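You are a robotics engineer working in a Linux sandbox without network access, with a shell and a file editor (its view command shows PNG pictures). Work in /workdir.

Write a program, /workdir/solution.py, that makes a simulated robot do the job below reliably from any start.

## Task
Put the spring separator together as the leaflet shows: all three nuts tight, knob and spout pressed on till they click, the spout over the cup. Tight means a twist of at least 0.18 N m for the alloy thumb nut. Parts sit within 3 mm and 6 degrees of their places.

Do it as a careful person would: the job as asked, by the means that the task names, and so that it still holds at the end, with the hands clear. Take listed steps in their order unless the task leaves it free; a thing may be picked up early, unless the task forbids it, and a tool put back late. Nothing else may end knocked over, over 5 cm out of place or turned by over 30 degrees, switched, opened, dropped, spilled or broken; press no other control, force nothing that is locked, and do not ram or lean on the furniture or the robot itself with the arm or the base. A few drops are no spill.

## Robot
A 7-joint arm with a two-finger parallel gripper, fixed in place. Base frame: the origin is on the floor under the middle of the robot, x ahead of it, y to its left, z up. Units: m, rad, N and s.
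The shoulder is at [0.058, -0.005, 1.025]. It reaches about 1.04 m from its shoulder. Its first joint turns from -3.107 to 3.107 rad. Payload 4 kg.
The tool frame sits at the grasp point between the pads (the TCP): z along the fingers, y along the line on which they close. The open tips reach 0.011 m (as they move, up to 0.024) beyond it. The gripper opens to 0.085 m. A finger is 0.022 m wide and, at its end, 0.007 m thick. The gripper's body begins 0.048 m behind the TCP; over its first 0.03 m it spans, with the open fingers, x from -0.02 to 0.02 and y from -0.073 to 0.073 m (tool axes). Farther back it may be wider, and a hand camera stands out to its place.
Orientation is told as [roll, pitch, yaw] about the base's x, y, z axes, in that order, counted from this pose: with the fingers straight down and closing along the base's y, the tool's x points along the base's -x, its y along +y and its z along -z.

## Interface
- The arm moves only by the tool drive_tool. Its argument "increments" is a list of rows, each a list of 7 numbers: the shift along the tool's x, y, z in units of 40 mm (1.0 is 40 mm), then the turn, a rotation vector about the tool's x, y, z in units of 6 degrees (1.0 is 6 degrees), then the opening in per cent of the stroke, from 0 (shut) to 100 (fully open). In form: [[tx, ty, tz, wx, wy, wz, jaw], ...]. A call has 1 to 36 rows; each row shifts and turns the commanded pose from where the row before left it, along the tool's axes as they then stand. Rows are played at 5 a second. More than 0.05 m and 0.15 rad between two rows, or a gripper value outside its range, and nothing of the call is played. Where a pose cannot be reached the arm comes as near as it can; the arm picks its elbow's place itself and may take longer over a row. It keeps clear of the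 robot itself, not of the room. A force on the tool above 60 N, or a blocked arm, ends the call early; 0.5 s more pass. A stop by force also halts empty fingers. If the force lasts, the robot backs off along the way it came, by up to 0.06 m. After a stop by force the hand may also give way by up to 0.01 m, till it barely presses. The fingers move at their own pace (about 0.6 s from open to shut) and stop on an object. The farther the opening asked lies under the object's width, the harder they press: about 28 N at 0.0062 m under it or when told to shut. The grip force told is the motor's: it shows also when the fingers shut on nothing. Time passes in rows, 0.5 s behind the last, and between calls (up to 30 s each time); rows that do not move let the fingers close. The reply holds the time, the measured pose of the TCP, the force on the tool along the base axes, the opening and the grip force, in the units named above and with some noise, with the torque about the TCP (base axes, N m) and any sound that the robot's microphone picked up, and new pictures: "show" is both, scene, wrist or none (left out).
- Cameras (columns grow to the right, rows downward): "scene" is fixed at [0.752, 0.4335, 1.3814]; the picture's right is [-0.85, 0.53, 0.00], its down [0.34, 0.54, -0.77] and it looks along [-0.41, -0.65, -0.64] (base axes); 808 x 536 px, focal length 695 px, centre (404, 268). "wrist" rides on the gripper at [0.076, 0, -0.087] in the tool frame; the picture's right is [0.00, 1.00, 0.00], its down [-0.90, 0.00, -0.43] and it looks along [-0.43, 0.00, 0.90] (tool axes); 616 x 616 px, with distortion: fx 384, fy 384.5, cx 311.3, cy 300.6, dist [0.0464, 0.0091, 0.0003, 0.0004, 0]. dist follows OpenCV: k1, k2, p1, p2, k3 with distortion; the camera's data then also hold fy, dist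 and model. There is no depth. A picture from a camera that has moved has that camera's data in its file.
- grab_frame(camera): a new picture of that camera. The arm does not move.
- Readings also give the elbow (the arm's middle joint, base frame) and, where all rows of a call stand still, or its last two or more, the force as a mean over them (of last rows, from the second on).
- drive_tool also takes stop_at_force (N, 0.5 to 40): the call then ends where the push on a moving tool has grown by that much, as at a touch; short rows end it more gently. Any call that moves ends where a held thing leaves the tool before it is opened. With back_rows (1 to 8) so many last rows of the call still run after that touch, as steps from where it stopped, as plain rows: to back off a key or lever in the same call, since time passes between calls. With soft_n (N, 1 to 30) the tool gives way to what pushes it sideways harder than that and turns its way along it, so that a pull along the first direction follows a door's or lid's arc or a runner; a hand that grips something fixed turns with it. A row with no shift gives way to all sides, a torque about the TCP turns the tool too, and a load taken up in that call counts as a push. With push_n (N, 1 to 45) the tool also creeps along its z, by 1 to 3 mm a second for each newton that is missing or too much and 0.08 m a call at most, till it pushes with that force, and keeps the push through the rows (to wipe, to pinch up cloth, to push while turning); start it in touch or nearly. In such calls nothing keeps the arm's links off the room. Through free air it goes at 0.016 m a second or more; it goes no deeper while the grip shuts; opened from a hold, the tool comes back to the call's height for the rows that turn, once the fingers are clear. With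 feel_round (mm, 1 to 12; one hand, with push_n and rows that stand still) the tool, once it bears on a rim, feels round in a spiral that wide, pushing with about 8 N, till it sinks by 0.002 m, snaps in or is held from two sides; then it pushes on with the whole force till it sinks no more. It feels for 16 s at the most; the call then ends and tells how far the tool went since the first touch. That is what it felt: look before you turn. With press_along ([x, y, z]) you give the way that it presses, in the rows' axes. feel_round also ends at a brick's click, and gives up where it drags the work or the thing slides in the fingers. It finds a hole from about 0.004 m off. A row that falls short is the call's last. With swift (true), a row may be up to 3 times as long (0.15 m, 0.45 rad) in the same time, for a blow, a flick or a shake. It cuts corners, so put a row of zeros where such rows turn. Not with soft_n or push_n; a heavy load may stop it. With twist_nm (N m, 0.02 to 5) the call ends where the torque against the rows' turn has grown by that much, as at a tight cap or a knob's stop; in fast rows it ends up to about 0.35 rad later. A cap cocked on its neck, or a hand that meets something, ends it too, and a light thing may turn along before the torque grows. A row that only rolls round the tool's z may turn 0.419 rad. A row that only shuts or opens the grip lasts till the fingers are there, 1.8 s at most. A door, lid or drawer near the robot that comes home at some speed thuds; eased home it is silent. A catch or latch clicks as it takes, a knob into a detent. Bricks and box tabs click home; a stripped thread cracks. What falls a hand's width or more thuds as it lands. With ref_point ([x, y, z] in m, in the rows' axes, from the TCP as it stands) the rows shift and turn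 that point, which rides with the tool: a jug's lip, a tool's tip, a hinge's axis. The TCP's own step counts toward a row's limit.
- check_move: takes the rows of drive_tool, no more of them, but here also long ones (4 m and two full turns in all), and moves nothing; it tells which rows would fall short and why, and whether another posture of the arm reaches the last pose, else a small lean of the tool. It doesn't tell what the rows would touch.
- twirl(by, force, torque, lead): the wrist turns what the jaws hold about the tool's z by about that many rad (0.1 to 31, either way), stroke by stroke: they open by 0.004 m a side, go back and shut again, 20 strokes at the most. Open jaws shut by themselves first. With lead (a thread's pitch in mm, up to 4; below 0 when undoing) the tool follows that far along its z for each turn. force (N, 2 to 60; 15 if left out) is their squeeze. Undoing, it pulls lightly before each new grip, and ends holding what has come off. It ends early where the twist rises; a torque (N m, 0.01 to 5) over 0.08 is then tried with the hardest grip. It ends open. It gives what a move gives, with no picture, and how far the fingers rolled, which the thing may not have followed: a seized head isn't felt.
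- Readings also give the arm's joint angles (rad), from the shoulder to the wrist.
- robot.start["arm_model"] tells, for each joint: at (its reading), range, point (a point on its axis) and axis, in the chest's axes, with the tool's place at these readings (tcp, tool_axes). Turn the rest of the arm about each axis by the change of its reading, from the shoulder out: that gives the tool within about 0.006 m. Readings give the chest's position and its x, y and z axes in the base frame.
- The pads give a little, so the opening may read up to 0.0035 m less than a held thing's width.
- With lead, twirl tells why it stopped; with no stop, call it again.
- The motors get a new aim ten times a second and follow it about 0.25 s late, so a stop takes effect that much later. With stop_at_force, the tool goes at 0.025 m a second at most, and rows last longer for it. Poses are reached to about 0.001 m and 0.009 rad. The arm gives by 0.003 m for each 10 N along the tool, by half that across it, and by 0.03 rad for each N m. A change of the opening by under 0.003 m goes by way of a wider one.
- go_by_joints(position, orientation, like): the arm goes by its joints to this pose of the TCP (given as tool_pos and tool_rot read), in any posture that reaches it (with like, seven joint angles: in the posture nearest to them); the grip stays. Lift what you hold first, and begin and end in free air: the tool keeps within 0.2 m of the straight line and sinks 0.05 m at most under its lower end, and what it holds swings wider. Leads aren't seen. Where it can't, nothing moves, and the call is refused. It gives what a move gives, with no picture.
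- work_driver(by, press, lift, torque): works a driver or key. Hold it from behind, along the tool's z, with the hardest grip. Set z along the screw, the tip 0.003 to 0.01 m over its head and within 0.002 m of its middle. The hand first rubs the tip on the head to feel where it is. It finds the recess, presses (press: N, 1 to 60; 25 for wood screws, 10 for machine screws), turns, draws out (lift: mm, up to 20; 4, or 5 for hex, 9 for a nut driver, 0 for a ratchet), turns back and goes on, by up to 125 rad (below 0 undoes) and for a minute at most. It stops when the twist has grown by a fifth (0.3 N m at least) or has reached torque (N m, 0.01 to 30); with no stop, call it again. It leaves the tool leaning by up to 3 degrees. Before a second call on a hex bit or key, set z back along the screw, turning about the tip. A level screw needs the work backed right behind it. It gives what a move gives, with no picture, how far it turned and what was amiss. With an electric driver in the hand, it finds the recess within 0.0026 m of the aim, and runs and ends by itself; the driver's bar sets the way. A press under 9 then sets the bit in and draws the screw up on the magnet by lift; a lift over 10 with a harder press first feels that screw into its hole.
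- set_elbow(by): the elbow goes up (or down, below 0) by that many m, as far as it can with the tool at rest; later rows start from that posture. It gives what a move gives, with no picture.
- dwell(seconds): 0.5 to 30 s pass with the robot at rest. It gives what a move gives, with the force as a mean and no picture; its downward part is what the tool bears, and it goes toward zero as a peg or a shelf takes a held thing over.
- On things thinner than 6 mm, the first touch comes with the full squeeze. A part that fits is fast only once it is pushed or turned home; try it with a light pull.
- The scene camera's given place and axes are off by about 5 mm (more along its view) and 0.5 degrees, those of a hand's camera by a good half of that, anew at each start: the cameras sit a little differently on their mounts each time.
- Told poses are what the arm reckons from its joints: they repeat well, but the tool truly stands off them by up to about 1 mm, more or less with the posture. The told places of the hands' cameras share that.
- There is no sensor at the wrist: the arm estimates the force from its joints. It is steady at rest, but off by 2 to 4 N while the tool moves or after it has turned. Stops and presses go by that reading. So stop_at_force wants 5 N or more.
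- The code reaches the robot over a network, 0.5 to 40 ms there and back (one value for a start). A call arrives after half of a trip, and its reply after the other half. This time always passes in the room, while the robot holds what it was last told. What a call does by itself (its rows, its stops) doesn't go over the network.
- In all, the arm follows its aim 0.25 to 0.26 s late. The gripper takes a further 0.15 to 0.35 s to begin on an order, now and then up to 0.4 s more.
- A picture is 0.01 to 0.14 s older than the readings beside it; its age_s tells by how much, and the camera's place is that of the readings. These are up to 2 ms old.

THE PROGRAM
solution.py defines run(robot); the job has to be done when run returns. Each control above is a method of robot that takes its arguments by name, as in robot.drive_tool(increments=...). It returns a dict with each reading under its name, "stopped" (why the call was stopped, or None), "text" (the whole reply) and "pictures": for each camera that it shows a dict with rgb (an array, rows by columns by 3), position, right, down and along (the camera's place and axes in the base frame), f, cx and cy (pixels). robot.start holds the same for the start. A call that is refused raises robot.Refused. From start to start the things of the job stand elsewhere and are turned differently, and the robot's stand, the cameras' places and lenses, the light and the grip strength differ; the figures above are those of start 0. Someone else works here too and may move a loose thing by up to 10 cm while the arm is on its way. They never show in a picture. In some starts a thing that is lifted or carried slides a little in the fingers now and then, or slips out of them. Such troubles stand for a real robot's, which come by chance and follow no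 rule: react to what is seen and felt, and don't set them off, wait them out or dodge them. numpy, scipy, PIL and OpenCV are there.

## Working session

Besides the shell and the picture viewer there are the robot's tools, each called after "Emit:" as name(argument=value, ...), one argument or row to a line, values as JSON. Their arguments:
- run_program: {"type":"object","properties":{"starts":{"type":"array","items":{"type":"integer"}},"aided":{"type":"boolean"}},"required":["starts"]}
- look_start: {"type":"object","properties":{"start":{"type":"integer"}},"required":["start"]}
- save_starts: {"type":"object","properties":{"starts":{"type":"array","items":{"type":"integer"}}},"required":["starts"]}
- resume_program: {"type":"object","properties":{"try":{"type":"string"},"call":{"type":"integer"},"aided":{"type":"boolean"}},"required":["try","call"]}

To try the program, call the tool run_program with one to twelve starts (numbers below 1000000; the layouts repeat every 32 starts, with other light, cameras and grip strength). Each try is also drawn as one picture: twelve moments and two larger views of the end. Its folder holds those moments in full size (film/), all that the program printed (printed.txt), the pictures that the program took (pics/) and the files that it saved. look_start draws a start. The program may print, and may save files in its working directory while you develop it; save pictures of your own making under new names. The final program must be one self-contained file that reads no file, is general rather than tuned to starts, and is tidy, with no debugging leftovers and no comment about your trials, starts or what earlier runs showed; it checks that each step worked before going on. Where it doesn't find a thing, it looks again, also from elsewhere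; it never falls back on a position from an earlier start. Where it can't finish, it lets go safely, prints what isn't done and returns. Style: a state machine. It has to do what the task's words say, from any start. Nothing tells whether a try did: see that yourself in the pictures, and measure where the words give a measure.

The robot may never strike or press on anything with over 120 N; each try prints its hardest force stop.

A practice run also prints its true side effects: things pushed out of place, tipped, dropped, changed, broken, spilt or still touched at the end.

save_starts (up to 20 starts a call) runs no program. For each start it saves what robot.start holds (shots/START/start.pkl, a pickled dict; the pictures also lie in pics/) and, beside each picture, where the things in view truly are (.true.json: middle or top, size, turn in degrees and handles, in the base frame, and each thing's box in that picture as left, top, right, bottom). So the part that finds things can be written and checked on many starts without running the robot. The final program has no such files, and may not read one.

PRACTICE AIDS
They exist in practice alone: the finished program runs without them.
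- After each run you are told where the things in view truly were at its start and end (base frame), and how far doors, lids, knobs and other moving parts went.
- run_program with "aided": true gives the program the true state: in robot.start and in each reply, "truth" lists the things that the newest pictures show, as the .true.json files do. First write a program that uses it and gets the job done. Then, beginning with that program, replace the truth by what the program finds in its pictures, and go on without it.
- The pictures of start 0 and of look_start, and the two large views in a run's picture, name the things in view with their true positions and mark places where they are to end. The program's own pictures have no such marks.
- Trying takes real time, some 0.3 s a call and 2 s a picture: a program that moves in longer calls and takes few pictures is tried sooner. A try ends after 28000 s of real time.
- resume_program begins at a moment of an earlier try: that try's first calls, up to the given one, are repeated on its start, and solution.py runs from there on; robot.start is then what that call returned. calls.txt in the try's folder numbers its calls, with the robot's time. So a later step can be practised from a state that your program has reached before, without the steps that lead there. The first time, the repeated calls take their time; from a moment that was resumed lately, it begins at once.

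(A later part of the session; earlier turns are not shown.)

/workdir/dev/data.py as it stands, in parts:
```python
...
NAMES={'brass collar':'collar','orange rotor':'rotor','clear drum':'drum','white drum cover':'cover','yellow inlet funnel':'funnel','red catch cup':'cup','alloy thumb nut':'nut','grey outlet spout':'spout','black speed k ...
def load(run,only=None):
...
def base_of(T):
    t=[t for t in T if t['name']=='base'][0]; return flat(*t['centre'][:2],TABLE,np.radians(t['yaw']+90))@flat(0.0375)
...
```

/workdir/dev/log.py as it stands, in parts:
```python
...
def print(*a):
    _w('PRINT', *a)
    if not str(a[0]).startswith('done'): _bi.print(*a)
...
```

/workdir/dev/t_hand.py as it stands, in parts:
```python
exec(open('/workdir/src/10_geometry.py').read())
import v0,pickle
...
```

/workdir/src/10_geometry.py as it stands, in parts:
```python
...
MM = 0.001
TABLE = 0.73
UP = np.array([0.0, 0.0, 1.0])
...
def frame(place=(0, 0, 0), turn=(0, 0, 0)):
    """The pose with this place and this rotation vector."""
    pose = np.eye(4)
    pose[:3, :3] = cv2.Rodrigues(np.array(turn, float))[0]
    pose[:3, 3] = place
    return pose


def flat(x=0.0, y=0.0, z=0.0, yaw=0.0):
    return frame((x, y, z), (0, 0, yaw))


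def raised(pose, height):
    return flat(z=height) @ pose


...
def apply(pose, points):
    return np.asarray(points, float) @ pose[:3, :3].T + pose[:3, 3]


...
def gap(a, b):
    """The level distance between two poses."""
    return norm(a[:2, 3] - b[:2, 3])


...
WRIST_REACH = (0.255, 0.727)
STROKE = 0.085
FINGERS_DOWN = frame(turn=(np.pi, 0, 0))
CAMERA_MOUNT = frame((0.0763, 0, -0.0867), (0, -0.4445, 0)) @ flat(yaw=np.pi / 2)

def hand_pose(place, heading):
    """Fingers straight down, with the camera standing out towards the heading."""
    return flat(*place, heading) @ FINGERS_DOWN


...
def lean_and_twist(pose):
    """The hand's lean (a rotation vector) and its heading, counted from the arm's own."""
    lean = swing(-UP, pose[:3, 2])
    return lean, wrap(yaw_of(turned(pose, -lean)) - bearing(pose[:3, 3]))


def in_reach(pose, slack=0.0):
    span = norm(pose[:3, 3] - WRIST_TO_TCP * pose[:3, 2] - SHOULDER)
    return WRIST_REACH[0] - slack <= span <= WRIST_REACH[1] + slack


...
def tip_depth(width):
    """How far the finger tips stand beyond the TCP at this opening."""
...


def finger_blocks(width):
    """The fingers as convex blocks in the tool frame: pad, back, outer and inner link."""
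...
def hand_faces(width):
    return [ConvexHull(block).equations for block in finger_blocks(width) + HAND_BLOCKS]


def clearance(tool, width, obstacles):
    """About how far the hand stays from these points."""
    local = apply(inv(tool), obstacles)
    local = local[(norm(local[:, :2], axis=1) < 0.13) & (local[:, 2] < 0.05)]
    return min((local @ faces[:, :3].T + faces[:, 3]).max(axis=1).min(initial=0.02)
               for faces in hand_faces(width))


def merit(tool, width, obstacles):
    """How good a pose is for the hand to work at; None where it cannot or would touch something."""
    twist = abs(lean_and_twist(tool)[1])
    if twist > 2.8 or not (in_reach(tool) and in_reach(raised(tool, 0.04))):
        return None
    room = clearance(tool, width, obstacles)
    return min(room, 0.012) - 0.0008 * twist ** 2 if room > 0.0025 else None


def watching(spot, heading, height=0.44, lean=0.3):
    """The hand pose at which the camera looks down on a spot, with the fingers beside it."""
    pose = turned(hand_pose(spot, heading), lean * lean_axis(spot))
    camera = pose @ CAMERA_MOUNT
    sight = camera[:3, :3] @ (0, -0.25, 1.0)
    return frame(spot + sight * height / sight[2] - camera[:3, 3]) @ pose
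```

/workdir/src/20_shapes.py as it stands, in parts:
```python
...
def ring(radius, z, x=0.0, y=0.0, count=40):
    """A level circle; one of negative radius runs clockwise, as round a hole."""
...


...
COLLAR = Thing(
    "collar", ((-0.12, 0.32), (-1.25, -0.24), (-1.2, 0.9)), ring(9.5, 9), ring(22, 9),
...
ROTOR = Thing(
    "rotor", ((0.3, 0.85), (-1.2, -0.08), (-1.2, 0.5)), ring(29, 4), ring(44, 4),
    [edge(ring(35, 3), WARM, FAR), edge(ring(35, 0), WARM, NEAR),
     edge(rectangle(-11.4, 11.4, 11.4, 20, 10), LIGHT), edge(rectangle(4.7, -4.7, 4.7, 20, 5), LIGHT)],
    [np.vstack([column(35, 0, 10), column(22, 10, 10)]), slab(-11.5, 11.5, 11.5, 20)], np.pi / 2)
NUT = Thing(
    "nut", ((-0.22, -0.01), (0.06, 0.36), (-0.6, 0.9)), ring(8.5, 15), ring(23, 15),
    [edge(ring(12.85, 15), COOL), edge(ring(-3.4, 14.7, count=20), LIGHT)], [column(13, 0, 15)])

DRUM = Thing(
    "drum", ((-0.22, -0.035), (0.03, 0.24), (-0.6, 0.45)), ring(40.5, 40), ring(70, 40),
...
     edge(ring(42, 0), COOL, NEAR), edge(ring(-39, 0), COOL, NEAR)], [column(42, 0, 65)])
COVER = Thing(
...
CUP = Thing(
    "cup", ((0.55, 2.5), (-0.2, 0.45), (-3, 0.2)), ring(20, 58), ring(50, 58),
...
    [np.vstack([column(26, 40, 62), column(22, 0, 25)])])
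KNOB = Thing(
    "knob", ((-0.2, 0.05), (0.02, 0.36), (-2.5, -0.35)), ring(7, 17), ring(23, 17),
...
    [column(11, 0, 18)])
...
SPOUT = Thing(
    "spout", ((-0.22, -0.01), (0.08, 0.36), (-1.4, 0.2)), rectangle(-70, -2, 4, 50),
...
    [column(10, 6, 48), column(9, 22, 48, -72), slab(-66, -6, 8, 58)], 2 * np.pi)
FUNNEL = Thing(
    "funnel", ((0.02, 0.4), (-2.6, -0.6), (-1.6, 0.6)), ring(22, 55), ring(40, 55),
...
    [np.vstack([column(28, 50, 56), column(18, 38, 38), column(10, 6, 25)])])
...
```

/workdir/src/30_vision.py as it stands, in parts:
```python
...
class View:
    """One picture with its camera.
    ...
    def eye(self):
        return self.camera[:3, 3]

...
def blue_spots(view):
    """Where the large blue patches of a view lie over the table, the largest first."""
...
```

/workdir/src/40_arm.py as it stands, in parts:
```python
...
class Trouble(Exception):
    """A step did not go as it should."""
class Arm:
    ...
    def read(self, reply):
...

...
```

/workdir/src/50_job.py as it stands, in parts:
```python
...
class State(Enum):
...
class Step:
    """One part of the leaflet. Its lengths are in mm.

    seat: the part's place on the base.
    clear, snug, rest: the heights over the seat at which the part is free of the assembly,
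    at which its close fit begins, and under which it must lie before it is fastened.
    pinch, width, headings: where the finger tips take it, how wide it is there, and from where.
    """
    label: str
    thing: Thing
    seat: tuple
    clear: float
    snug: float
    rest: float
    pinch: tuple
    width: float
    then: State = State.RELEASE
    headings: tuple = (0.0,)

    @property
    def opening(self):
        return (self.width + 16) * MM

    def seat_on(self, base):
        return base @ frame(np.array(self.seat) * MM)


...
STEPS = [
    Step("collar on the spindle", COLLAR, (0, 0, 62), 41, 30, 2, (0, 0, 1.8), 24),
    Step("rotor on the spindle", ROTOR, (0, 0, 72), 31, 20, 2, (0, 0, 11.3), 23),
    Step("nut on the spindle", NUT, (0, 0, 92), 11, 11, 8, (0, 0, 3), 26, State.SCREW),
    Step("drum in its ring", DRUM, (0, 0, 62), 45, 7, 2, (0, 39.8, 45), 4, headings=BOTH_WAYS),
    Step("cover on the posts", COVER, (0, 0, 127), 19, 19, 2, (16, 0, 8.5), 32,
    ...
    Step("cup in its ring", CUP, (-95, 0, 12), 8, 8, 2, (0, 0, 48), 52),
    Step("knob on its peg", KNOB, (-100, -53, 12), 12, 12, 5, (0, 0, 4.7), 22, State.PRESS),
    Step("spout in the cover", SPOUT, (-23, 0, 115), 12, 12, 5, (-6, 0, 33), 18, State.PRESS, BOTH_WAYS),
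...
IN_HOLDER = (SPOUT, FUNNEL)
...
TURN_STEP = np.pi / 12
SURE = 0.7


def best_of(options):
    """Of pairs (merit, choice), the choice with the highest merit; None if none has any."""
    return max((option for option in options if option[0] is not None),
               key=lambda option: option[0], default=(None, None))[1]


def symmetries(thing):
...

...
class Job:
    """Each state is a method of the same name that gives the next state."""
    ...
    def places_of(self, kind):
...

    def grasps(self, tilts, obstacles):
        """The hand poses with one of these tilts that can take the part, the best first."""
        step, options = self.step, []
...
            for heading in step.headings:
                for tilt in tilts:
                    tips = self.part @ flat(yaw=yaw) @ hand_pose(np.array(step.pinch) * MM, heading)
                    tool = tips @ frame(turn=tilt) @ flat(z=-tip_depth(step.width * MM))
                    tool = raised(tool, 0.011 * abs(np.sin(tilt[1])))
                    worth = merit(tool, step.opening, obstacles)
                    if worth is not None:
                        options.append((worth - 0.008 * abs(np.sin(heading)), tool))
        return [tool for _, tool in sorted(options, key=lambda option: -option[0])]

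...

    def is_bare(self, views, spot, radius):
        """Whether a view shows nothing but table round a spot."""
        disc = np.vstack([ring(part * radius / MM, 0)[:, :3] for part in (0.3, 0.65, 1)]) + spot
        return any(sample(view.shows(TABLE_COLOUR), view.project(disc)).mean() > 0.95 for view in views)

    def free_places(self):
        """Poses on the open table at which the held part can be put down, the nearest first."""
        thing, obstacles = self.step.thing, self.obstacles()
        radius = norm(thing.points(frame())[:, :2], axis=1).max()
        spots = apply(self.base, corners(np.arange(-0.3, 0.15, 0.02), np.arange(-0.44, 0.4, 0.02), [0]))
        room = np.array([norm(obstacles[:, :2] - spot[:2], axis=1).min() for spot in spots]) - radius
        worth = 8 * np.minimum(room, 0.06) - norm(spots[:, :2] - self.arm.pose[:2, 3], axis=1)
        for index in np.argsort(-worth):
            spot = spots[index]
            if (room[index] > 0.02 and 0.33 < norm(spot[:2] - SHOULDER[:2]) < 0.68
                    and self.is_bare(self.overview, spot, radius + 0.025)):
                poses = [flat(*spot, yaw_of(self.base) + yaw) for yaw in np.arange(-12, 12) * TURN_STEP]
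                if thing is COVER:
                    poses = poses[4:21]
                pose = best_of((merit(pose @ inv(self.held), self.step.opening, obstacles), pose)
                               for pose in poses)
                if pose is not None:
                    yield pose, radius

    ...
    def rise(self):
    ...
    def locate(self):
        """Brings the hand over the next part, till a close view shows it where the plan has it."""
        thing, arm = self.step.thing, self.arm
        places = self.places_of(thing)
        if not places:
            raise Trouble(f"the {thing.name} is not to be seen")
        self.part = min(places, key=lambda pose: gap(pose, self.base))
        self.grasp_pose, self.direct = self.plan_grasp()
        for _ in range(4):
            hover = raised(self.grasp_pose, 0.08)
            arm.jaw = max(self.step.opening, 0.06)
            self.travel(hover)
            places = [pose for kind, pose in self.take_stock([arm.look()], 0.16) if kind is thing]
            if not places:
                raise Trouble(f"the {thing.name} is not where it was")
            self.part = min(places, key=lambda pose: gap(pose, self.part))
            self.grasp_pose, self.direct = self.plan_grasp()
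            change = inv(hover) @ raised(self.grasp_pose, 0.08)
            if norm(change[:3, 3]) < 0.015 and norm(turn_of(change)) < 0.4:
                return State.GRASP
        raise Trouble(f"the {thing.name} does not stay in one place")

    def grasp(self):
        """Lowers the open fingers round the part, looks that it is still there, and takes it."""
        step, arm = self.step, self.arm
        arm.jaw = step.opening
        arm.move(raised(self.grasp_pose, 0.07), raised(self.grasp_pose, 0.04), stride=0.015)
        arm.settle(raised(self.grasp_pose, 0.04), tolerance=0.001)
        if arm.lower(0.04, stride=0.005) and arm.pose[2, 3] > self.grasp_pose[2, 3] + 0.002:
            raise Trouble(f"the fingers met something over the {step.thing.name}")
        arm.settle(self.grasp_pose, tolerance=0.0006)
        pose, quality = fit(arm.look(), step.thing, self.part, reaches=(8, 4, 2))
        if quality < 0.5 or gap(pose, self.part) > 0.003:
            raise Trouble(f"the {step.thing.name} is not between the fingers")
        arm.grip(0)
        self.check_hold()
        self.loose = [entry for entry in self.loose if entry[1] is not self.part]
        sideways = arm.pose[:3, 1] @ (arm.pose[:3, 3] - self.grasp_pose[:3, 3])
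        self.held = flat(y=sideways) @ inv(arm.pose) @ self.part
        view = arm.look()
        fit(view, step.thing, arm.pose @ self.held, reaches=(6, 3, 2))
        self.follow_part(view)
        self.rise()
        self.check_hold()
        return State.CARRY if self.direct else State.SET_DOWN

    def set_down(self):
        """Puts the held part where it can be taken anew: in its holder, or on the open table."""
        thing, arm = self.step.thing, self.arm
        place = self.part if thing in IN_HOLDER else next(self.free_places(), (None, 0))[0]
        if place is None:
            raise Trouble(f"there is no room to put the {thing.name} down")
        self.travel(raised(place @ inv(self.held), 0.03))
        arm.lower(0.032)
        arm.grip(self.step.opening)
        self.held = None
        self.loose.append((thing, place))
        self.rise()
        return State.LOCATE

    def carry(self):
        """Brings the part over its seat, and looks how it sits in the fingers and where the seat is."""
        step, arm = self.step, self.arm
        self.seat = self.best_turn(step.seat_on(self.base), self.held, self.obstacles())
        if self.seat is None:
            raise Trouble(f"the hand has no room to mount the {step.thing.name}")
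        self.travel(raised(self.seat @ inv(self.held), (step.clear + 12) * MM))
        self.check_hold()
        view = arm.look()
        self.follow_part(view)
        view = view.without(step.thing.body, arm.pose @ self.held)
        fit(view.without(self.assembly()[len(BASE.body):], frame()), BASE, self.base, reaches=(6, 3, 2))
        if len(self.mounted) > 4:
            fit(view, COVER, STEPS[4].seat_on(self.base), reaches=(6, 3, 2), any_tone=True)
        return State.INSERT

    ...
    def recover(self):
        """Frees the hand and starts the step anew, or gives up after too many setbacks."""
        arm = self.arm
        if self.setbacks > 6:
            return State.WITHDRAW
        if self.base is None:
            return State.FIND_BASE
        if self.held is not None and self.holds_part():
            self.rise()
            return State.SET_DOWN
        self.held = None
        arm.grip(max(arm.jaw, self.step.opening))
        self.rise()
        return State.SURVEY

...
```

View /workdir/dev/a.png

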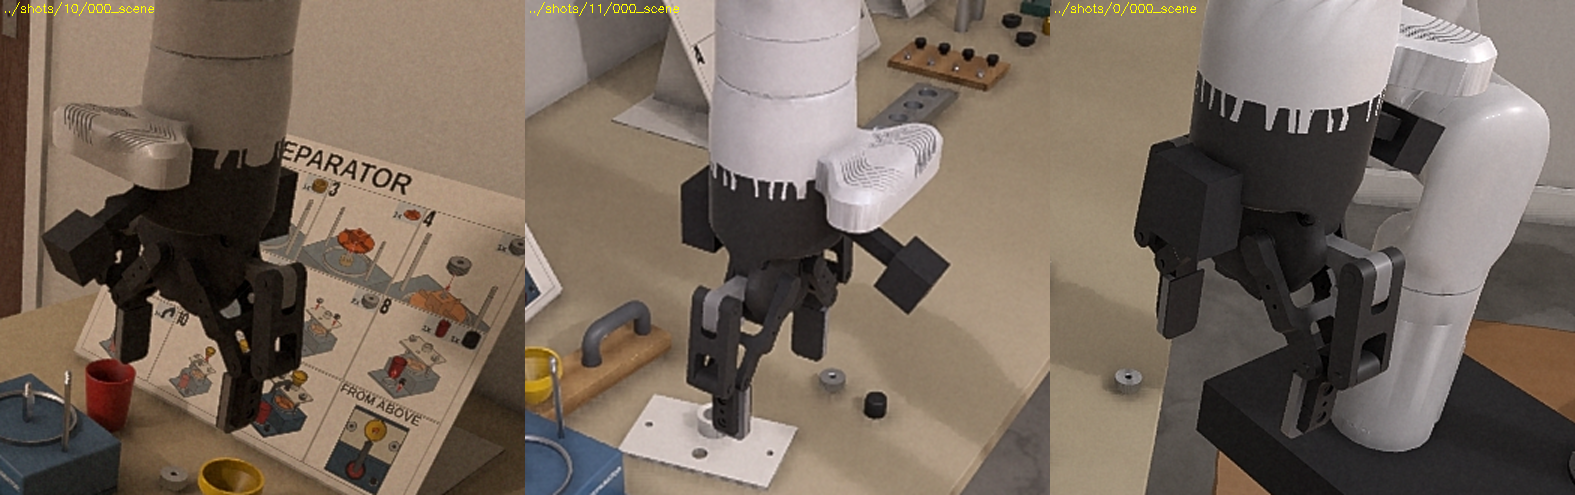

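```bash
cd /workdir; python - <<'E'
def sub(p,pairs):
    s=open(p).read()
    for a,b in pairs:
        if isinstance(a,tuple):
            i=s.index(a[0]); j=s.index(a[1],i); s=s[:i]+b+s[j:]
        else:
            assert a in s,a; s=s.replace(a,b)
    open(p,'w').write(s)
open('dev/sub.py','w').write('''def sub(p,pairs):
    p='/workdir/'+p; s=open(p).read()
    for a,b in pairs:
        if isinstance(a,tuple):
            i=s.index(a[0]); j=s.index(a[1],i); s=s[:i]+b+s[j:]
        else:
            assert a in s,a; s=s.replace(a,b)
    open(p,'w').write(s)
''')
sub('src/10_geometry.py',[(('def clearance(','def watching('),'''def clearance(tool, width, obstacles):
    """About how far the hand stays from these points as it comes down to this pose."""
    lowest = apply(tool, np.vstack(finger_blocks(width)[:2]))[:, 2].min()
    near = obstacles[(obstacles[:, 2] > lowest) & (norm(obstacles[:, :2] - tool[:2, 3], axis=1) < 0.2)]
    local = apply(inv(tool), np.vstack([near, near - 0.02 * UP]))
    local = local[norm(local[:, :2], axis=1) < np.minimum(0.08 - local[:, 2], 0.125)]
    return min((faces[:, :3] @ local.T + faces[:, 3:]).max(axis=0).min(initial=AMPLE)
               for faces in hand_faces(width))


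def merit(tool, width, obstacles, least=0.002):
    """How good a pose is for the hand to work at; None where it cannot, or has too little room."""
    twist = abs(lean_and_twist(tool)[1])
    if twist > 2.8 or not (in_reach(tool) and in_reach(raised(tool, 0.04))):
        return None
    room = clearance(tool, width, obstacles)
    return room - 0.0005 * twist ** 2 if room > least else None


'''),("STROKE = 0.085\n","STROKE = 0.085\nAMPLE = 0.01\n"),("ConvexHull(block).equations for","np.unique(ConvexHull(block).equations.round(9), axis=0)\n            for")])
sub('src/20_shapes.py',[("ring(-3.4, 14.7,","ring(-3.6, 14.8,")])
sub('src/50_job.py',[("(self.width + 16)","(self.width + 11)"),("(0, 0, 4.7), 22","(0, 0, 5), 22"),
(('    def grasps(','    def is_bare('),'''    def best_grasp(self, heading, tilt, obstacles, least=0.002, slides=(0.0,)):
        """Of the alike grasps with this heading and tilt, the best one with its merit."""
        step, options = self.step, []
        for yaw in symmetries(step.thing):
            for slide in slides:
                tips = self.part @ flat(yaw=yaw) @ hand_pose(np.array(step.pinch) * MM, heading)
                tool = tips @ frame((slide, 0, 0), tilt) @ flat(z=-tip_depth(step.width * MM))
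                tool = raised(tool, 0.011 * abs(np.sin(tilt[1])))
                options.append((merit(tool, step.opening, obstacles, least), tool))
        return best_of(options)

    def best_turn(self, place, held, obstacles, least=0.002):
        """Of the alike ways for the held part to stand at a place, the best one with its merit."""
        poses = [place @ flat(yaw=yaw) for yaw in symmetries(self.step.thing)]
        return best_of((merit(pose @ inv(held), self.step.opening, obstacles, least), pose) for pose in poses)

    def plan_grasp(self):
        """A grasp, and whether it serves to mount the part or only to fetch it to a better spot."""
        step, obstacles = self.step, self.obstacles()
        axes = np.eye(3)[:2] if step.thing is SPOUT else np.eye(3)[1:2]
        tilts = [np.zeros(3)] + [way * lean * axis for lean in np.arange(0.06, 0.9, 0.06)
                                 for axis in axes for way in (1, -1)]
        ways = sorted(((0.025 * norm(tilt) + 0.008 * abs(np.sin(heading)), heading, tilt)
                       for tilt in tilts for heading in step.headings), key=lambda way: way[0])
        best, choice = -np.inf, None
        for cost, heading, tilt in ways:
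            if norm(tilt) <= step.most_lean and 2 * AMPLE - cost > best:
                here, tool = self.best_grasp(heading, tilt, obstacles)
                if tool is not None:
                    there, _ = self.best_turn(step.seat_on(self.base), inv(tool) @ self.part, obstacles)
                    if there is not None and here + there - cost > best:
                        best, choice = here + there - cost, tool
        if choice is not None:
            return choice, True
        for cost, heading, tilt in ways:
            if step.thing not in IN_HOLDER and AMPLE - cost / 2 > best:
                here, tool = self.best_grasp(heading, tilt, obstacles)
                if tool is None:
                    here, tool = self.best_grasp(heading, tilt, obstacles, -0.002, (0, 0.003, -0.003, 0.006, -0.006))
                if tool is not None and here - cost / 2 > best:
                    best, choice = here - cost / 2, tool
        if choice is None:
            raise Trouble(f"the hand cannot get at the {step.thing.name}")
        return choice, False

'''),
('''the choice with the highest merit; None if none has any."""''','''the one with the highest merit; (None, None) if none has any."""'''),("default=(None, None))[1]","default=(None, None))"),
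("                pose = best_of((merit(pose @ inv(self.held), self.step.opening, obstacles), pose)\n                               for","                _, pose = best_of((merit(pose @ inv(self.held), self.step.opening, obstacles), pose)\n                                  for"),
("self.seat = self.best_turn(step.seat_on(self.base), self.held, self.obstacles())","_, self.seat = self.best_turn(step.seat_on(self.base), self.held, self.obstacles(), -0.002)"),
("    def seat_on(self","""    @property
    def most_lean(self):
        return 0 if self.then is State.SCREW else 0.7 if self.thing in IN_HOLDER else 0.4

    def seat_on(self"""),
("""        self.loose.append((thing, place))
        self.rise()
        return State.LOCATE""","""        self.loose.append((thing, place))
        self.rise()
        self.setbacks += 1
        return State.LOCATE if self.setbacks <= PATIENCE else State.WITHDRAW"""),
("self.setbacks > 6","self.setbacks > PATIENCE"),("SURE = 0.7\n","SURE = 0.7\nPATIENCE = 7\n"),
("""            if not places:
                raise Trouble(f"the {thing.name} is not where it was")""","""            if not places:
                self.loose = []
                raise Trouble(f"the {thing.name} is not where it was")"""),
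("""        self.rise()
        return State.SURVEY""","""        self.rise()
        wanted = sum(step.thing is self.step.thing for step in self.todo)
        return State.LOCATE if len(self.places_of(self.step.thing)) == wanted else State.SURVEY"""),
])
E
cat > dev/t_plan.py <<'E'
from data import *
import json
P={t.name:t for t in (COLLAR,ROTOR,NUT,DRUM,COVER,CUP,KNOB,SPOUT,FUNNEL)}
def world(s):
    T=[dict(t,name=NAMES[t['name']]) for c in('scene','wrist') for t in json.load(open(f'/workdir/shots/{s}/pics/000_{c}.true.json'))['things'] if t['name'] in NAMES]
    T=list({(t['name'],tuple(t['centre'])):t for t in T}.values())
    j=Job.__new__(Job); j.todo=list(STEPS); j.mounted=[]; j.part=None; j.leaflet=None
    if any(t['name']=='base' for t in T): j.base=base_of(T)
    else:
        k={0:(.548,-.209,-45),2:(.685,.19,0),3:(.635,.24,0),18:(.598,.301,45)}.get(s)
        if k is None:
            d=pickle.load(open(f'/workdir/shots/{s}/start.pkl','rb'))['pictures']['scene']; c=frame(d['position']); c[:3,:3]=np.column_stack([d[a] for a in('right','down','along')])
            p=blue_spots(View(d,c))[0]; y={26:-45,29:45}.get(s,0); k=(*apply(flat(p[0],p[1],0,np.radians(y)),(.03,0,0))[:2],y)
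        j.base=flat(k[0],k[1],TABLE,np.radians(k[2]))
    j.loose=[]
    for t in T:
        if t['name']=='leaflet': j.leaflet=flat(*t['centre'][:2],TABLE,np.radians(t['yaw']+90))@flat(-.095)
        if t['name'] in P:
            pose=flat(*t['centre'][:2],TABLE,np.radians(t['yaw']+90))
            if t['name']=='spout': pose=pose@flat(.036); j.holder=pose
            j.loose.append((P[t['name']],pose))
    return j
if __name__=='__main__':
  for s in range(32):
    j=world(s); out=[]; t0=time.time()
    while j.todo:
        st=j.step; j.part=min(j.places_of(st.thing),key=lambda p:gap(p,j.base))
        try:
            g,d=j.plan_grasp(); obs=j.obstacles(); ln=norm(lean_and_twist(g)[0]); c=clearance(g,st.opening,obs); c2=1
            if d: held=inv(g)@j.part; T=j.best_turn(st.seat_on(j.base),held,obs)[1]@inv(held); c2=clearance(T,st.opening,obs)
            if not d or ln>0.01 or min(c,c2)<0.004: out.append(f"{st.thing.name}{'' if d else '*'} {ln:.2f} {c*1000:.0f}/{min(c2*1000,10):.0f}")
        except Trouble as e: out.append('FAIL '+st.thing.name)
        j.loose=[e for e in j.loose if e[1] is not j.part]; j.mounted.append(j.todo.pop(0))
    print(s,round(time.time()-t0),'s',', '.join(out))
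E
cd dev; timeout 550 python t_plan.py
```

```text
0 1 s nut* 0.06 10/10, cup 0.06 10/10, knob 0.30 10/8
1 1 s cup 0.06 10/10, knob 0.30 10/8
2 1 s cup 0.24 10/10, knob 0.30 10/8, spout 0.06 10/10, funnel 0.06 10/10
3 1 s cup 0.36 10/10, knob 0.30 10/8
4 1 s collar 0.18 5/10, nut* 0.12 10/10, drum 0.30 10/10, cup 0.06 10/10, knob 0.30 10/8
5 1 s cup 0.06 10/10, knob 0.30 10/8
6 1 s cup 0.06 10/10, knob 0.30 10/8, spout 0.06 10/10, funnel 0.06 10/10
7 1 s cup* 0.54 10/10, knob 0.30 10/8, funnel 0.06 10/10
8 1 s cup 0.06 10/10, knob 0.30 10/8
9 1 s cup 0.06 10/10, knob 0.30 10/8
10 1 s cup 0.12 10/10, knob 0.30 10/8
11 1 s cup 0.24 10/10, knob 0.30 10/8
12 1 s collar 0.18 7/10, nut* 0.24 9/10, drum 0.06 10/10, cup 0.06 10/10, knob 0.30 10/8
13 1 s drum 0.12 10/10, cup 0.06 10/10, knob 0.30 10/8
14 1 s cup 0.06 10/10, knob 0.30 10/8
15 1 s drum 0.12 10/10, cup 0.24 9/10, knob 0.30 10/8, spout 0.06 10/10
16 1 s cup 0.06 10/10, knob 0.30 10/8
17 1 s nut* 0.06 10/10, cup 0.06 10/10, knob 0.30 10/8
18 1 s nut* 0.06 10/10, cup 0.06 10/10, knob 0.18 10/6, spout 0.30 10/10, funnel 0.06 10/10
19 1 s cup 0.06 10/10, knob 0.30 10/8
20 1 s cup 0.06 10/10, knob 0.30 10/8
21 1 s knob 0.30 10/8
22 1 s collar 0.36 10/7, cup 0.06 10/10, knob 0.30 10/8
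23 1 s cup 0.12 10/10, knob 0.30 10/8, spout 0.06 10/10
24 1 s cup 0.06 10/10, knob 0.30 10/8
25 1 s cup 0.06 10/10, knob 0.30 10/8
26 1 s nut* 0.30 10/10, cup 0.06 10/10, knob 0.30 10/8
27 1 s cup 0.06 10/10, knob 0.30 10/8
28 1 s collar 0.24 10/6, cup 0.12 10/10, knob 0.30 10/8
29 1 s cup 0.12 9/10, knob 0.30 10/8
30 1 s cup 0.30 10/10, knob 0.30 10/8, spout 0.18 10/10, funnel 0.06 10/10
31 1 s cup 0.18 10/10, knob 0.30 10/8
```

```bash
cd /workdir && ls -la . src dev && cat mk.sh && wc -l src/*.py && cat src/10_geometry.py src/20_shapes.py
```

```text
.:
total 148
drwxr-xr-x  8 agent agent  4096 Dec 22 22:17 .
drwxr-xr-x 22 root  root   4096 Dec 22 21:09 ..
-rw-r--r--  1 agent agent 53492 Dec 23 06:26 ALL
drwxr-xr-x  2 agent agent  4096 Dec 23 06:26 dev
-rwxr-xr-x  1 agent agent   278 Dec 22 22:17 mk.sh
drwxr-xr-x  2 agent agent  4096 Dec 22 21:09 pics
drwxr-xr-x 21 agent agent  4096 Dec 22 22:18 runs
drwxr-xr-x 34 agent agent  4096 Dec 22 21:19 shots
-rw-r--r--  1 agent agent 55775 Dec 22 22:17 solution.py
drwxr-xr-x  2 agent agent  4096 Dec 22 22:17 src
drwxr-xr-x  3 agent agent  4096 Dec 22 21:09 start0

dev:
total 23624
drwxr-xr-x 2 agent agent    4096 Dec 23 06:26 .
drwxr-xr-x 8 agent agent    4096 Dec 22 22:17 ..
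-rw-r--r-- 1 agent agent 1127205 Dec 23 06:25 a.png
-rw-r--r-- 1 agent agent 2165813 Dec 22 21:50 b.png
-rw-r--r-- 1 agent agent    1165 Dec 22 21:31 ba0.py
-rw-r--r-- 1 agent agent    3517 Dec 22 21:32 ba1.py
-rw-r--r-- 1 agent agent    2676 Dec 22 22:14 ba2.py
-rw-r--r-- 1 agent agent     802 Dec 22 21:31 c1.py
-rw-r--r-- 1 agent agent    2754 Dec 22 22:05 collect.py
-rw-r--r-- 1 agent agent    2776 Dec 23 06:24 data.py
-rw-r--r-- 1 agent agent     985 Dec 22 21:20 l.py
-rw-r--r-- 1 agent agent    2151 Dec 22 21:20 lib0.py
-rw-r--r-- 1 agent agent    3241 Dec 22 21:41 lib1.py
-rw-r--r-- 1 agent agent    3869 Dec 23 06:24 log.py
-rw-r--r-- 1 agent agent     815 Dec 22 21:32 m1.py
-rw-r--r-- 1 agent agent     333 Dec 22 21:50 m2.py
-rw-r--r-- 1 agent agent     805 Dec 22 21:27 mont.py
-rw-r--r-- 1 agent agent     863 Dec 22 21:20 ov.py
-rw-r--r-- 1 agent agent 5022991 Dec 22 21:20 ov0.png
-rw-r--r-- 1 agent agent 5425516 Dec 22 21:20 ov1.png
-rw-r--r-- 1 agent agent 5237414 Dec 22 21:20 ov2.png
-rw-r--r-- 1 agent agent 5081311 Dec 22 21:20 ov3.png
-rw-r--r-- 1 agent agent     259 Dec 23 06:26 sub.py
-rw-r--r-- 1 agent agent     564 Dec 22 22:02 t1.py
-rw-r--r-- 1 agent agent    1132 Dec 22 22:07 t2.py
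-rw-r--r-- 1 agent agent     488 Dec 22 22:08 t3.py
-rw-r--r-- 1 agent agent    1145 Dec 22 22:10 t4.py
-rw-r--r-- 1 agent agent    1957 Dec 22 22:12 t5.py
-rw-r--r-- 1 agent agent    1205 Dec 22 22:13 t6.py
-rw-r--r-- 1 agent agent     305 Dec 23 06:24 t7.py
-rw-r--r-- 1 agent agent     855 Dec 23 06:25 t8.py
-rw-r--r-- 1 agent agent     367 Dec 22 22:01 t_base.py
-rw-r--r-- 1 agent agent    1199 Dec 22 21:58 t_hand.py
-rw-r--r-- 1 agent agent    2143 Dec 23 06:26 t_plan.py
-rw-r--r-- 1 agent agent    2685 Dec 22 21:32 v0.py

src:
total 68
drwxr-xr-x 2 agent agent  4096 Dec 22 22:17 .
drwxr-xr-x 8 agent agent  4096 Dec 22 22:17 ..
-rw-r--r-- 1 agent agent  6373 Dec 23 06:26 10_geometry.py
-rw-r--r-- 1 agent agent  7378 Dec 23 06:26 20_shapes.py
-rw-r--r-- 1 agent agent 11380 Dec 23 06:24 30_vision.py
-rw-r--r-- 1 agent agent  6141 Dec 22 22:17 40_arm.py
-rw-r--r-- 1 agent agent 22220 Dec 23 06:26 50_job.py
#!/bin/bash
# mk.sh fast|dev|final
cd /workdir; cat src/*.py > solution.py
if [ $1 != final ]; then echo "NO_TWIRL = $([ $1 = fast ] && echo True || echo False)" >> solution.py; cat dev/log.py >> solution.py; [ -n "$2" ] && cat $2 >> solution.py; fi
python -c "import solution"
  186 src/10_geometry.py
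  167 src/20_shapes.py
  231 src/30_vision.py
  132 src/40_arm.py
  483 src/50_job.py
 1199 total
"""Puts the spring separator together in the order of its leaflet.

The file holds, in this order: frames, the shapes of the kit, vision, the arm, and the job,
which is a state machine. Lengths are in m, angles in rad, poses are 4 x 4 matrices.
"""
from copy import copy
from dataclasses import dataclass
from enum import Enum, auto
from functools import lru_cache

import cv2
import numpy as np
from numpy.linalg import inv, norm
from scipy.optimize import least_squares
from scipy.spatial import ConvexHull
from scipy.spatial.transform import Rotation

MM = 0.001
TABLE = 0.73
UP = np.array([0.0, 0.0, 1.0])


# ---------------------------------------------------------------------------- frames

def frame(place=(0, 0, 0), turn=(0, 0, 0)):
    """The pose with this place and this rotation vector."""
    pose = np.eye(4)
    pose[:3, :3] = cv2.Rodrigues(np.array(turn, float))[0]
    pose[:3, 3] = place
    return pose


def flat(x=0.0, y=0.0, z=0.0, yaw=0.0):
    return frame((x, y, z), (0, 0, yaw))


def raised(pose, height):
    return flat(z=height) @ pose


def turned(pose, turn, about=None):
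    """The pose turned by a rotation vector in the room's axes, about a point or its origin."""
    about = pose[:3, 3] if about is None else about
    return frame(about, turn) @ frame(-about) @ pose


def apply(pose, points):
    return np.asarray(points, float) @ pose[:3, :3].T + pose[:3, 3]


def turn_of(pose):
    return Rotation.from_matrix(pose[:3, :3]).as_rotvec()


def yaw_of(pose):
    return np.arctan2(pose[1, 0], pose[0, 0])


def gap(a, b):
    """The level distance between two poses."""
    return norm(a[:2, 3] - b[:2, 3])


def wrap(angle, period=2 * np.pi):
    return (angle + period / 2) % period - period / 2


def unit(vectors):
    return vectors / np.maximum(norm(vectors, axis=-1, keepdims=True), 1e-12)


def swing(a, b):
    """The shortest rotation vector that takes direction a to direction b."""
    axis = np.cross(a, b)
    return unit(axis) * np.arctan2(norm(axis), np.dot(a, b))


def corners(xs, ys, zs):
    return np.array([[x, y, z] for x in xs for y in ys for z in zs], float)


# ---------------------------------------------------------------------------- the robot's build

SHOULDER = np.array([0.06, 0.0, 1.025])
WRIST_TO_TCP = 0.3095
WRIST_REACH = (0.255, 0.727)
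STROKE = 0.085
AMPLE = 0.01
FINGERS_DOWN = frame(turn=(np.pi, 0, 0))
CAMERA_MOUNT = frame((0.0763, 0, -0.0867), (0, -0.4445, 0)) @ flat(yaw=np.pi / 2)


def hand_pose(place, heading):
    """Fingers straight down, with the camera standing out towards the heading."""
    return flat(*place, heading) @ FINGERS_DOWN


def bearing(place):
    return np.arctan2(place[1] - SHOULDER[1], place[0] - SHOULDER[0])


def lean_axis(place):
    """The axis about which the fingers turn to point away from the robot."""
    return np.array([np.sin(bearing(place)), -np.cos(bearing(place)), 0.0])


def lean_and_twist(pose):
    """The hand's lean (a rotation vector) and its heading, counted from the arm's own."""
    lean = swing(-UP, pose[:3, 2])
    return lean, wrap(yaw_of(turned(pose, -lean)) - bearing(pose[:3, 3]))


def in_reach(pose, slack=0.0):
    span = norm(pose[:3, 3] - WRIST_TO_TCP * pose[:3, 2] - SHOULDER)
    return WRIST_REACH[0] - slack <= span <= WRIST_REACH[1] + slack


def leaned_into_reach(pose, slack=0.0):
    """The pose with the least lean added that lets the arm reach it."""
    for size in np.arange(0, 1.2, 0.01):
        for angle in (size, -size):
            leaned = turned(pose, angle * lean_axis(pose[:3, 3]))
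            if in_reach(leaned, slack):
                return leaned
    return pose


def tip_depth(width):
    """How far the finger tips stand beyond the TCP at this opening."""
    return np.sqrt(0.0575 ** 2 - (width / 2 - 0.0057) ** 2) - 0.033


def finger_blocks(width):
    """The fingers as convex blocks in the tool frame: pad, back, outer and inner link."""
    y, z = width / 2 / MM, tip_depth(width) / MM
    outlines = (
        (11, [(y, z), (y + 8, z), (y + 8, z - 38), (y, z - 38)]),
        (8, [(y + 8, z - 4), (y + 14, z - 10), (y + 18, z - 34), (y + 8, z - 38)]),
        (11, [(y + 17, z - 34), (y + 31, z - 47), (70, -66), (70, -90), (y + 8, z - 55)]),
        (20, [(y + 1, z - 39), (y + 13, z - 39), (22, -82), (6, -76)]))
    return [np.array([[x, side * a, b] for x in (-half, half) for a, b in outline]) * MM
            for half, outline in outlines for side in (1, -1)]


HAND_BLOCKS = [corners(*spans) * MM for spans in (
    ((-30, 30), (-36, 36), (-85, -63)),
    ((-42, 42), (-42, 42), (-200, -85)),
    ((-42, 42), (-42, 42), (-330, -200)),
    ((-68, -40), (-26, 26), (-140, -85)),
    ((40, 104), (-23, 23), (-122, -76)),
    ((40, 75), (-47, 47), (-185, -140)))]

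ROBOT_COLUMN = corners((-0.05, 0.06, 0.12), (-0.06, 0, 0.06), np.arange(TABLE, 1.1, 0.02))


@lru_cache
def hand_faces(width):
    return [np.unique(ConvexHull(block).equations.round(9), axis=0)
            for block in finger_blocks(width) + HAND_BLOCKS]


def clearance(tool, width, obstacles):
    """About how far the hand stays from these points as it comes down to this pose."""
    lowest = apply(tool, np.vstack(finger_blocks(width)[:2]))[:, 2].min()
    near = obstacles[(obstacles[:, 2] > lowest) & (norm(obstacles[:, :2] - tool[:2, 3], axis=1) < 0.2)]
    local = apply(inv(tool), np.vstack([near, near - 0.02 * UP]))
    local = local[norm(local[:, :2], axis=1) < np.minimum(0.08 - local[:, 2], 0.125)]
    return min((faces[:, :3] @ local.T + faces[:, 3:]).max(axis=0).min(initial=AMPLE)
               for faces in hand_faces(width))


def merit(tool, width, obstacles, least=0.002):
    """How good a pose is for the hand to work at; None where it cannot, or has too little room."""
    twist = abs(lean_and_twist(tool)[1])
    if twist > 2.8 or not (in_reach(tool) and in_reach(raised(tool, 0.04))):
        return None
    room = clearance(tool, width, obstacles)
    return room - 0.0005 * twist ** 2 if room > least else None


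def watching(spot, heading, height=0.44, lean=0.3):
    """The hand pose at which the camera looks down on a spot, with the fingers beside it."""
    pose = turned(hand_pose(spot, heading), lean * lean_axis(spot))
    camera = pose @ CAMERA_MOUNT
    sight = camera[:3, :3] @ (0, -0.25, 1.0)
    return frame(spot + sight * height / sight[2] - camera[:3, 3]) @ pose


# ---------------------------------------------------------------------------- the shapes of the kit
# Shapes are written in mm in each thing's own frame, whose origin lies under it on the table.
# A curve is an array of rows (point, tangent).

def ring(radius, z, x=0.0, y=0.0, count=40):
    """A level circle; one of negative radius runs clockwise, as round a hole."""
    angle = np.arange(count) * 2 * np.pi / count
    out = np.c_[np.cos(angle), np.sin(angle), 0 * angle]
    return np.c_[(abs(radius) * out + (x, y, z)) * MM, np.sign(radius) * np.cross(UP, out)]


def line(start, end, count=16):
    points = np.linspace(start, end, count + 2)[1:-1] * MM
    return np.c_[points, np.tile(unit(points[-1] - points[0]), (count, 1))]


def rectangle(x0, x1, half, z, count=16):
    """A level rectangle; one with x0 over x1 runs clockwise."""
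    ends = [(x0, -half, z), (x1, -half, z), (x1, half, z), (x0, half, z)]
    return np.vstack([line(ends[i - 1], ends[i], count) for i in range(4)])


def bend(x, z, radius, first):
    """An upright quarter circle that begins at the angle `first`."""
    angle = first + np.linspace(0, np.pi / 2, 8)
    cos, sin = np.cos(angle), np.sin(angle)
    return np.c_[np.c_[x + radius * cos, 0 * cos, z + radius * sin] * MM, -sin, 0 * cos, cos]


COOL, WARM, LIGHT, DARK, BLUE = (1, 0), (-1, 0), (0, 0.5), (0, -0.5), (1, -0.35)
ALL, FAR, NEAR = 0, -1, 1


def edge(curve, tone, side=ALL, bulge=0.0):
    """A curve that shows as an edge, with the tone on its left and seen on this side of the thing.
    With a bulge it is the middle of a tube of that radius, and the edge is the tube's flank."""
    return np.c_[curve, np.tile((*tone, side, bulge * MM), (len(curve), 1))]


def tube(curve, tone, radius):
    return np.vstack([edge(curve * (1, 1, 1, way, way, way), tone, ALL, radius) for way in (1, -1)])


def slab(x0, x1, half, z, step=7):
    """Points all over a level rectangle."""
    return corners(np.linspace(x0, x1, int((x1 - x0) / step) + 2),
                   np.linspace(-half, half, int(2 * half / step) + 2), [z]) * MM


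def column(radius, z0, z1, x=0.0, y=0.0):
    """Points all round an upright cylinder."""
    return np.vstack([ring(radius, z, x, y, count=int(radius) + 8)[:, :3]
                      for z in np.linspace(z0, z1, int((z1 - z0) / 15) + 2)])


@dataclass(eq=False)
class Thing:
    """What a thing looks like and what room it takes.

    colour: bounds on log(red / green), log(blue / green) and log(green), less the table's.
    skin and around: level curves that lie on that colour, and round the thing.
    period: the turn after which it is the same again, 0 for a round thing.
    """
    name: str
    colour: tuple
    skin: np.ndarray
    around: np.ndarray
    edges: list
    body: list
    period: float = 0.0

    def outline(self, eye):
        """The edges as seen from an eye in the thing's frame: rows (point, tangent, tone)."""
        rows = np.vstack(self.edges)
        sight = eye - rows[:, :3]
        facing = np.sign(np.sum(np.cross(rows[:, 3:6], UP) * sight, axis=1))
        rows[:, :3] += rows[:, 9:] * unit(np.cross(rows[:, 3:6], sight))
        return rows[rows[:, 8] * facing >= 0, :8]

    def yaws(self, step):
        return np.arange(0, max(self.period, step) - 1e-6, step)

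    def points(self, pose):
        return apply(pose, np.vstack(self.body))


class SteppedBase(Thing):
    def outline(self, eye):
        """Leaves out what the block hides of the plate."""
        rows = super().outline(eye)
        sight = eye - rows[:, :3]
        behind = rows[:, 0] + sight[:, 0] * (0.063 - rows[:, 2]) / sight[:, 2] > -0.058
        return rows[(rows[:, 2] > 0.05) | ~behind]


TABLE_COLOUR = ((-0.04, 0.06), (-0.1, 0.045), (-1.2, 0.7))

BASE = SteppedBase(
    "base", ((-0.9, -0.15), (0.15, 0.8), (-2, 0.4)), rectangle(-120, 48, 66, 35),
    rectangle(-155, 80, 100, 35),
    [edge(rectangle(-54.7, 54.7, 74.7, 60.1, 20)[20:], BLUE, FAR),
     edge(np.delete(rectangle(-129.9, -58, 74.8, 10.85, 20), range(40, 60), axis=0), BLUE, FAR),
     edge(ring(42.6, 66, count=60), BLUE), edge(ring(-46.35, 67.8, count=60), BLUE),
     edge(ring(23, 19.1, -95), BLUE), edge(ring(-26.35, 19, -95), BLUE)],
    [slab(-55, 55, 75, 62), slab(-55, 55, 75, 35), slab(-130, -55, 75, 12), column(46, 69, 69),
     column(26, 20, 20, -95), column(4, 62, 103), column(3, 62, 146, 0, 60),
     column(3, 62, 146, 0, -60)], 2 * np.pi)

LEAFLET = Thing(
    "leaflet", ((-0.5, 0), (0.05, 0.6), (-1.5, 0.9)), rectangle(4, 16, 204, 0, 30),
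    rectangle(-7, 25, 222, 0, 30), [],
    [apply(frame(turn=(0, -1.12, 0)), slab(0, 297, 215, 0, 10)), slab(0, 190, 215, 4, 15)],
    2 * np.pi)

COLLAR = Thing(
    "collar", ((-0.12, 0.32), (-1.25, -0.24), (-1.2, 0.9)), ring(9.5, 9), ring(22, 9),
    [edge(ring(11.9, 10), WARM, FAR), edge(ring(11.7, 0), WARM, NEAR),
     edge(ring(-6.1, 9.6, count=24), WARM, FAR)], [column(12, 0, 10)])

ROTOR = Thing(
    "rotor", ((0.3, 0.85), (-1.2, -0.08), (-1.2, 0.5)), ring(29, 4), ring(44, 4),
    [edge(ring(35, 3), WARM, FAR), edge(ring(35, 0), WARM, NEAR),
     edge(rectangle(-11.4, 11.4, 11.4, 20, 10), LIGHT), edge(rectangle(4.7, -4.7, 4.7, 20, 5), LIGHT)],
    [np.vstack([column(35, 0, 10), column(22, 10, 10)]), slab(-11.5, 11.5, 11.5, 20)], np.pi / 2)

NUT = Thing(
    "nut", ((-0.22, -0.01), (0.06, 0.36), (-0.6, 0.9)), ring(8.5, 15), ring(23, 15),
    [edge(ring(12.85, 15), COOL), edge(ring(-3.6, 14.8, count=20), LIGHT)], [column(13, 0, 15)])

DRUM = Thing(
    "drum", ((-0.22, -0.035), (0.03, 0.24), (-0.6, 0.45)), ring(40.5, 40), ring(70, 40),
    [edge(ring(42, 65, count=60), COOL, FAR), edge(ring(-39, 65, count=60), COOL, FAR),
     edge(ring(42, 0), COOL, NEAR), edge(ring(-39, 0), COOL, NEAR)], [column(42, 0, 65)])

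COVER = Thing(
    "cover", ((-0.14, -0.01), (0.05, 0.28), (-0.25, 0.9)), rectangle(-40, 40, 68, 6),
    rectangle(-53, 53, 81, 6),
    [edge(rectangle(-45, 45, 73, 6), LIGHT), edge(ring(-3.4, 6, 0, 60, 16), LIGHT),
     edge(ring(-3.4, 6, 0, -60, 16), LIGHT), edge(ring(-7.25, 6, -23, 0, 24), LIGHT),
     edge(ring(-10.45, 23.3, 16, 0, 24), LIGHT)], [slab(-45, 45, 73, 6), column(16, 6, 24, 16)],
    2 * np.pi)

CUP = Thing(
    "cup", ((0.55, 2.5), (-0.2, 0.45), (-3, 0.2)), ring(20, 58), ring(50, 58),
    [edge(ring(26, 61.5, count=60), WARM, FAR), edge(ring(-24.5, 62, count=60), LIGHT, FAR)],
    [np.vstack([column(26, 40, 62), column(22, 0, 25)])])

KNOB = Thing(
    "knob", ((-0.2, 0.05), (0.02, 0.36), (-2.5, -0.35)), ring(7, 17), ring(23, 17),
    [edge(ring(10.5, 17.3, count=60), DARK, FAR), edge(ring(10.8, 0.3), DARK, NEAR)],
    [column(11, 0, 18)])

SPOUT_LINE = np.vstack([bend(-17, 34, 17, 0), line((-17, 0, 51), (-55, 0, 51), 12),
                        bend(-55, 34, 17, np.pi / 2)])
SPOUT = Thing(
    "spout", ((-0.22, -0.01), (0.08, 0.36), (-1.4, 0.2)), rectangle(-70, -2, 4, 50),
    rectangle(-95, 25, 20, 50), [tube(SPOUT_LINE, COOL, 9), edge(ring(10.5, 20, count=24), COOL, NEAR)],
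    [column(10, 6, 48), column(9, 22, 48, -72), slab(-66, -6, 8, 58)], 2 * np.pi)

FUNNEL = Thing(
    "funnel", ((0.02, 0.4), (-2.6, -0.6), (-1.6, 0.6)), ring(22, 55), ring(40, 55),
    [edge(ring(28, 56, count=60), WARM, FAR), edge(ring(-25.3, 56, count=60), LIGHT, FAR)],
    [np.vstack([column(28, 50, 56), column(18, 38, 38), column(10, 6, 25)])])

HOLDER_BODY = slab(-87, 97, 26, 18)
```

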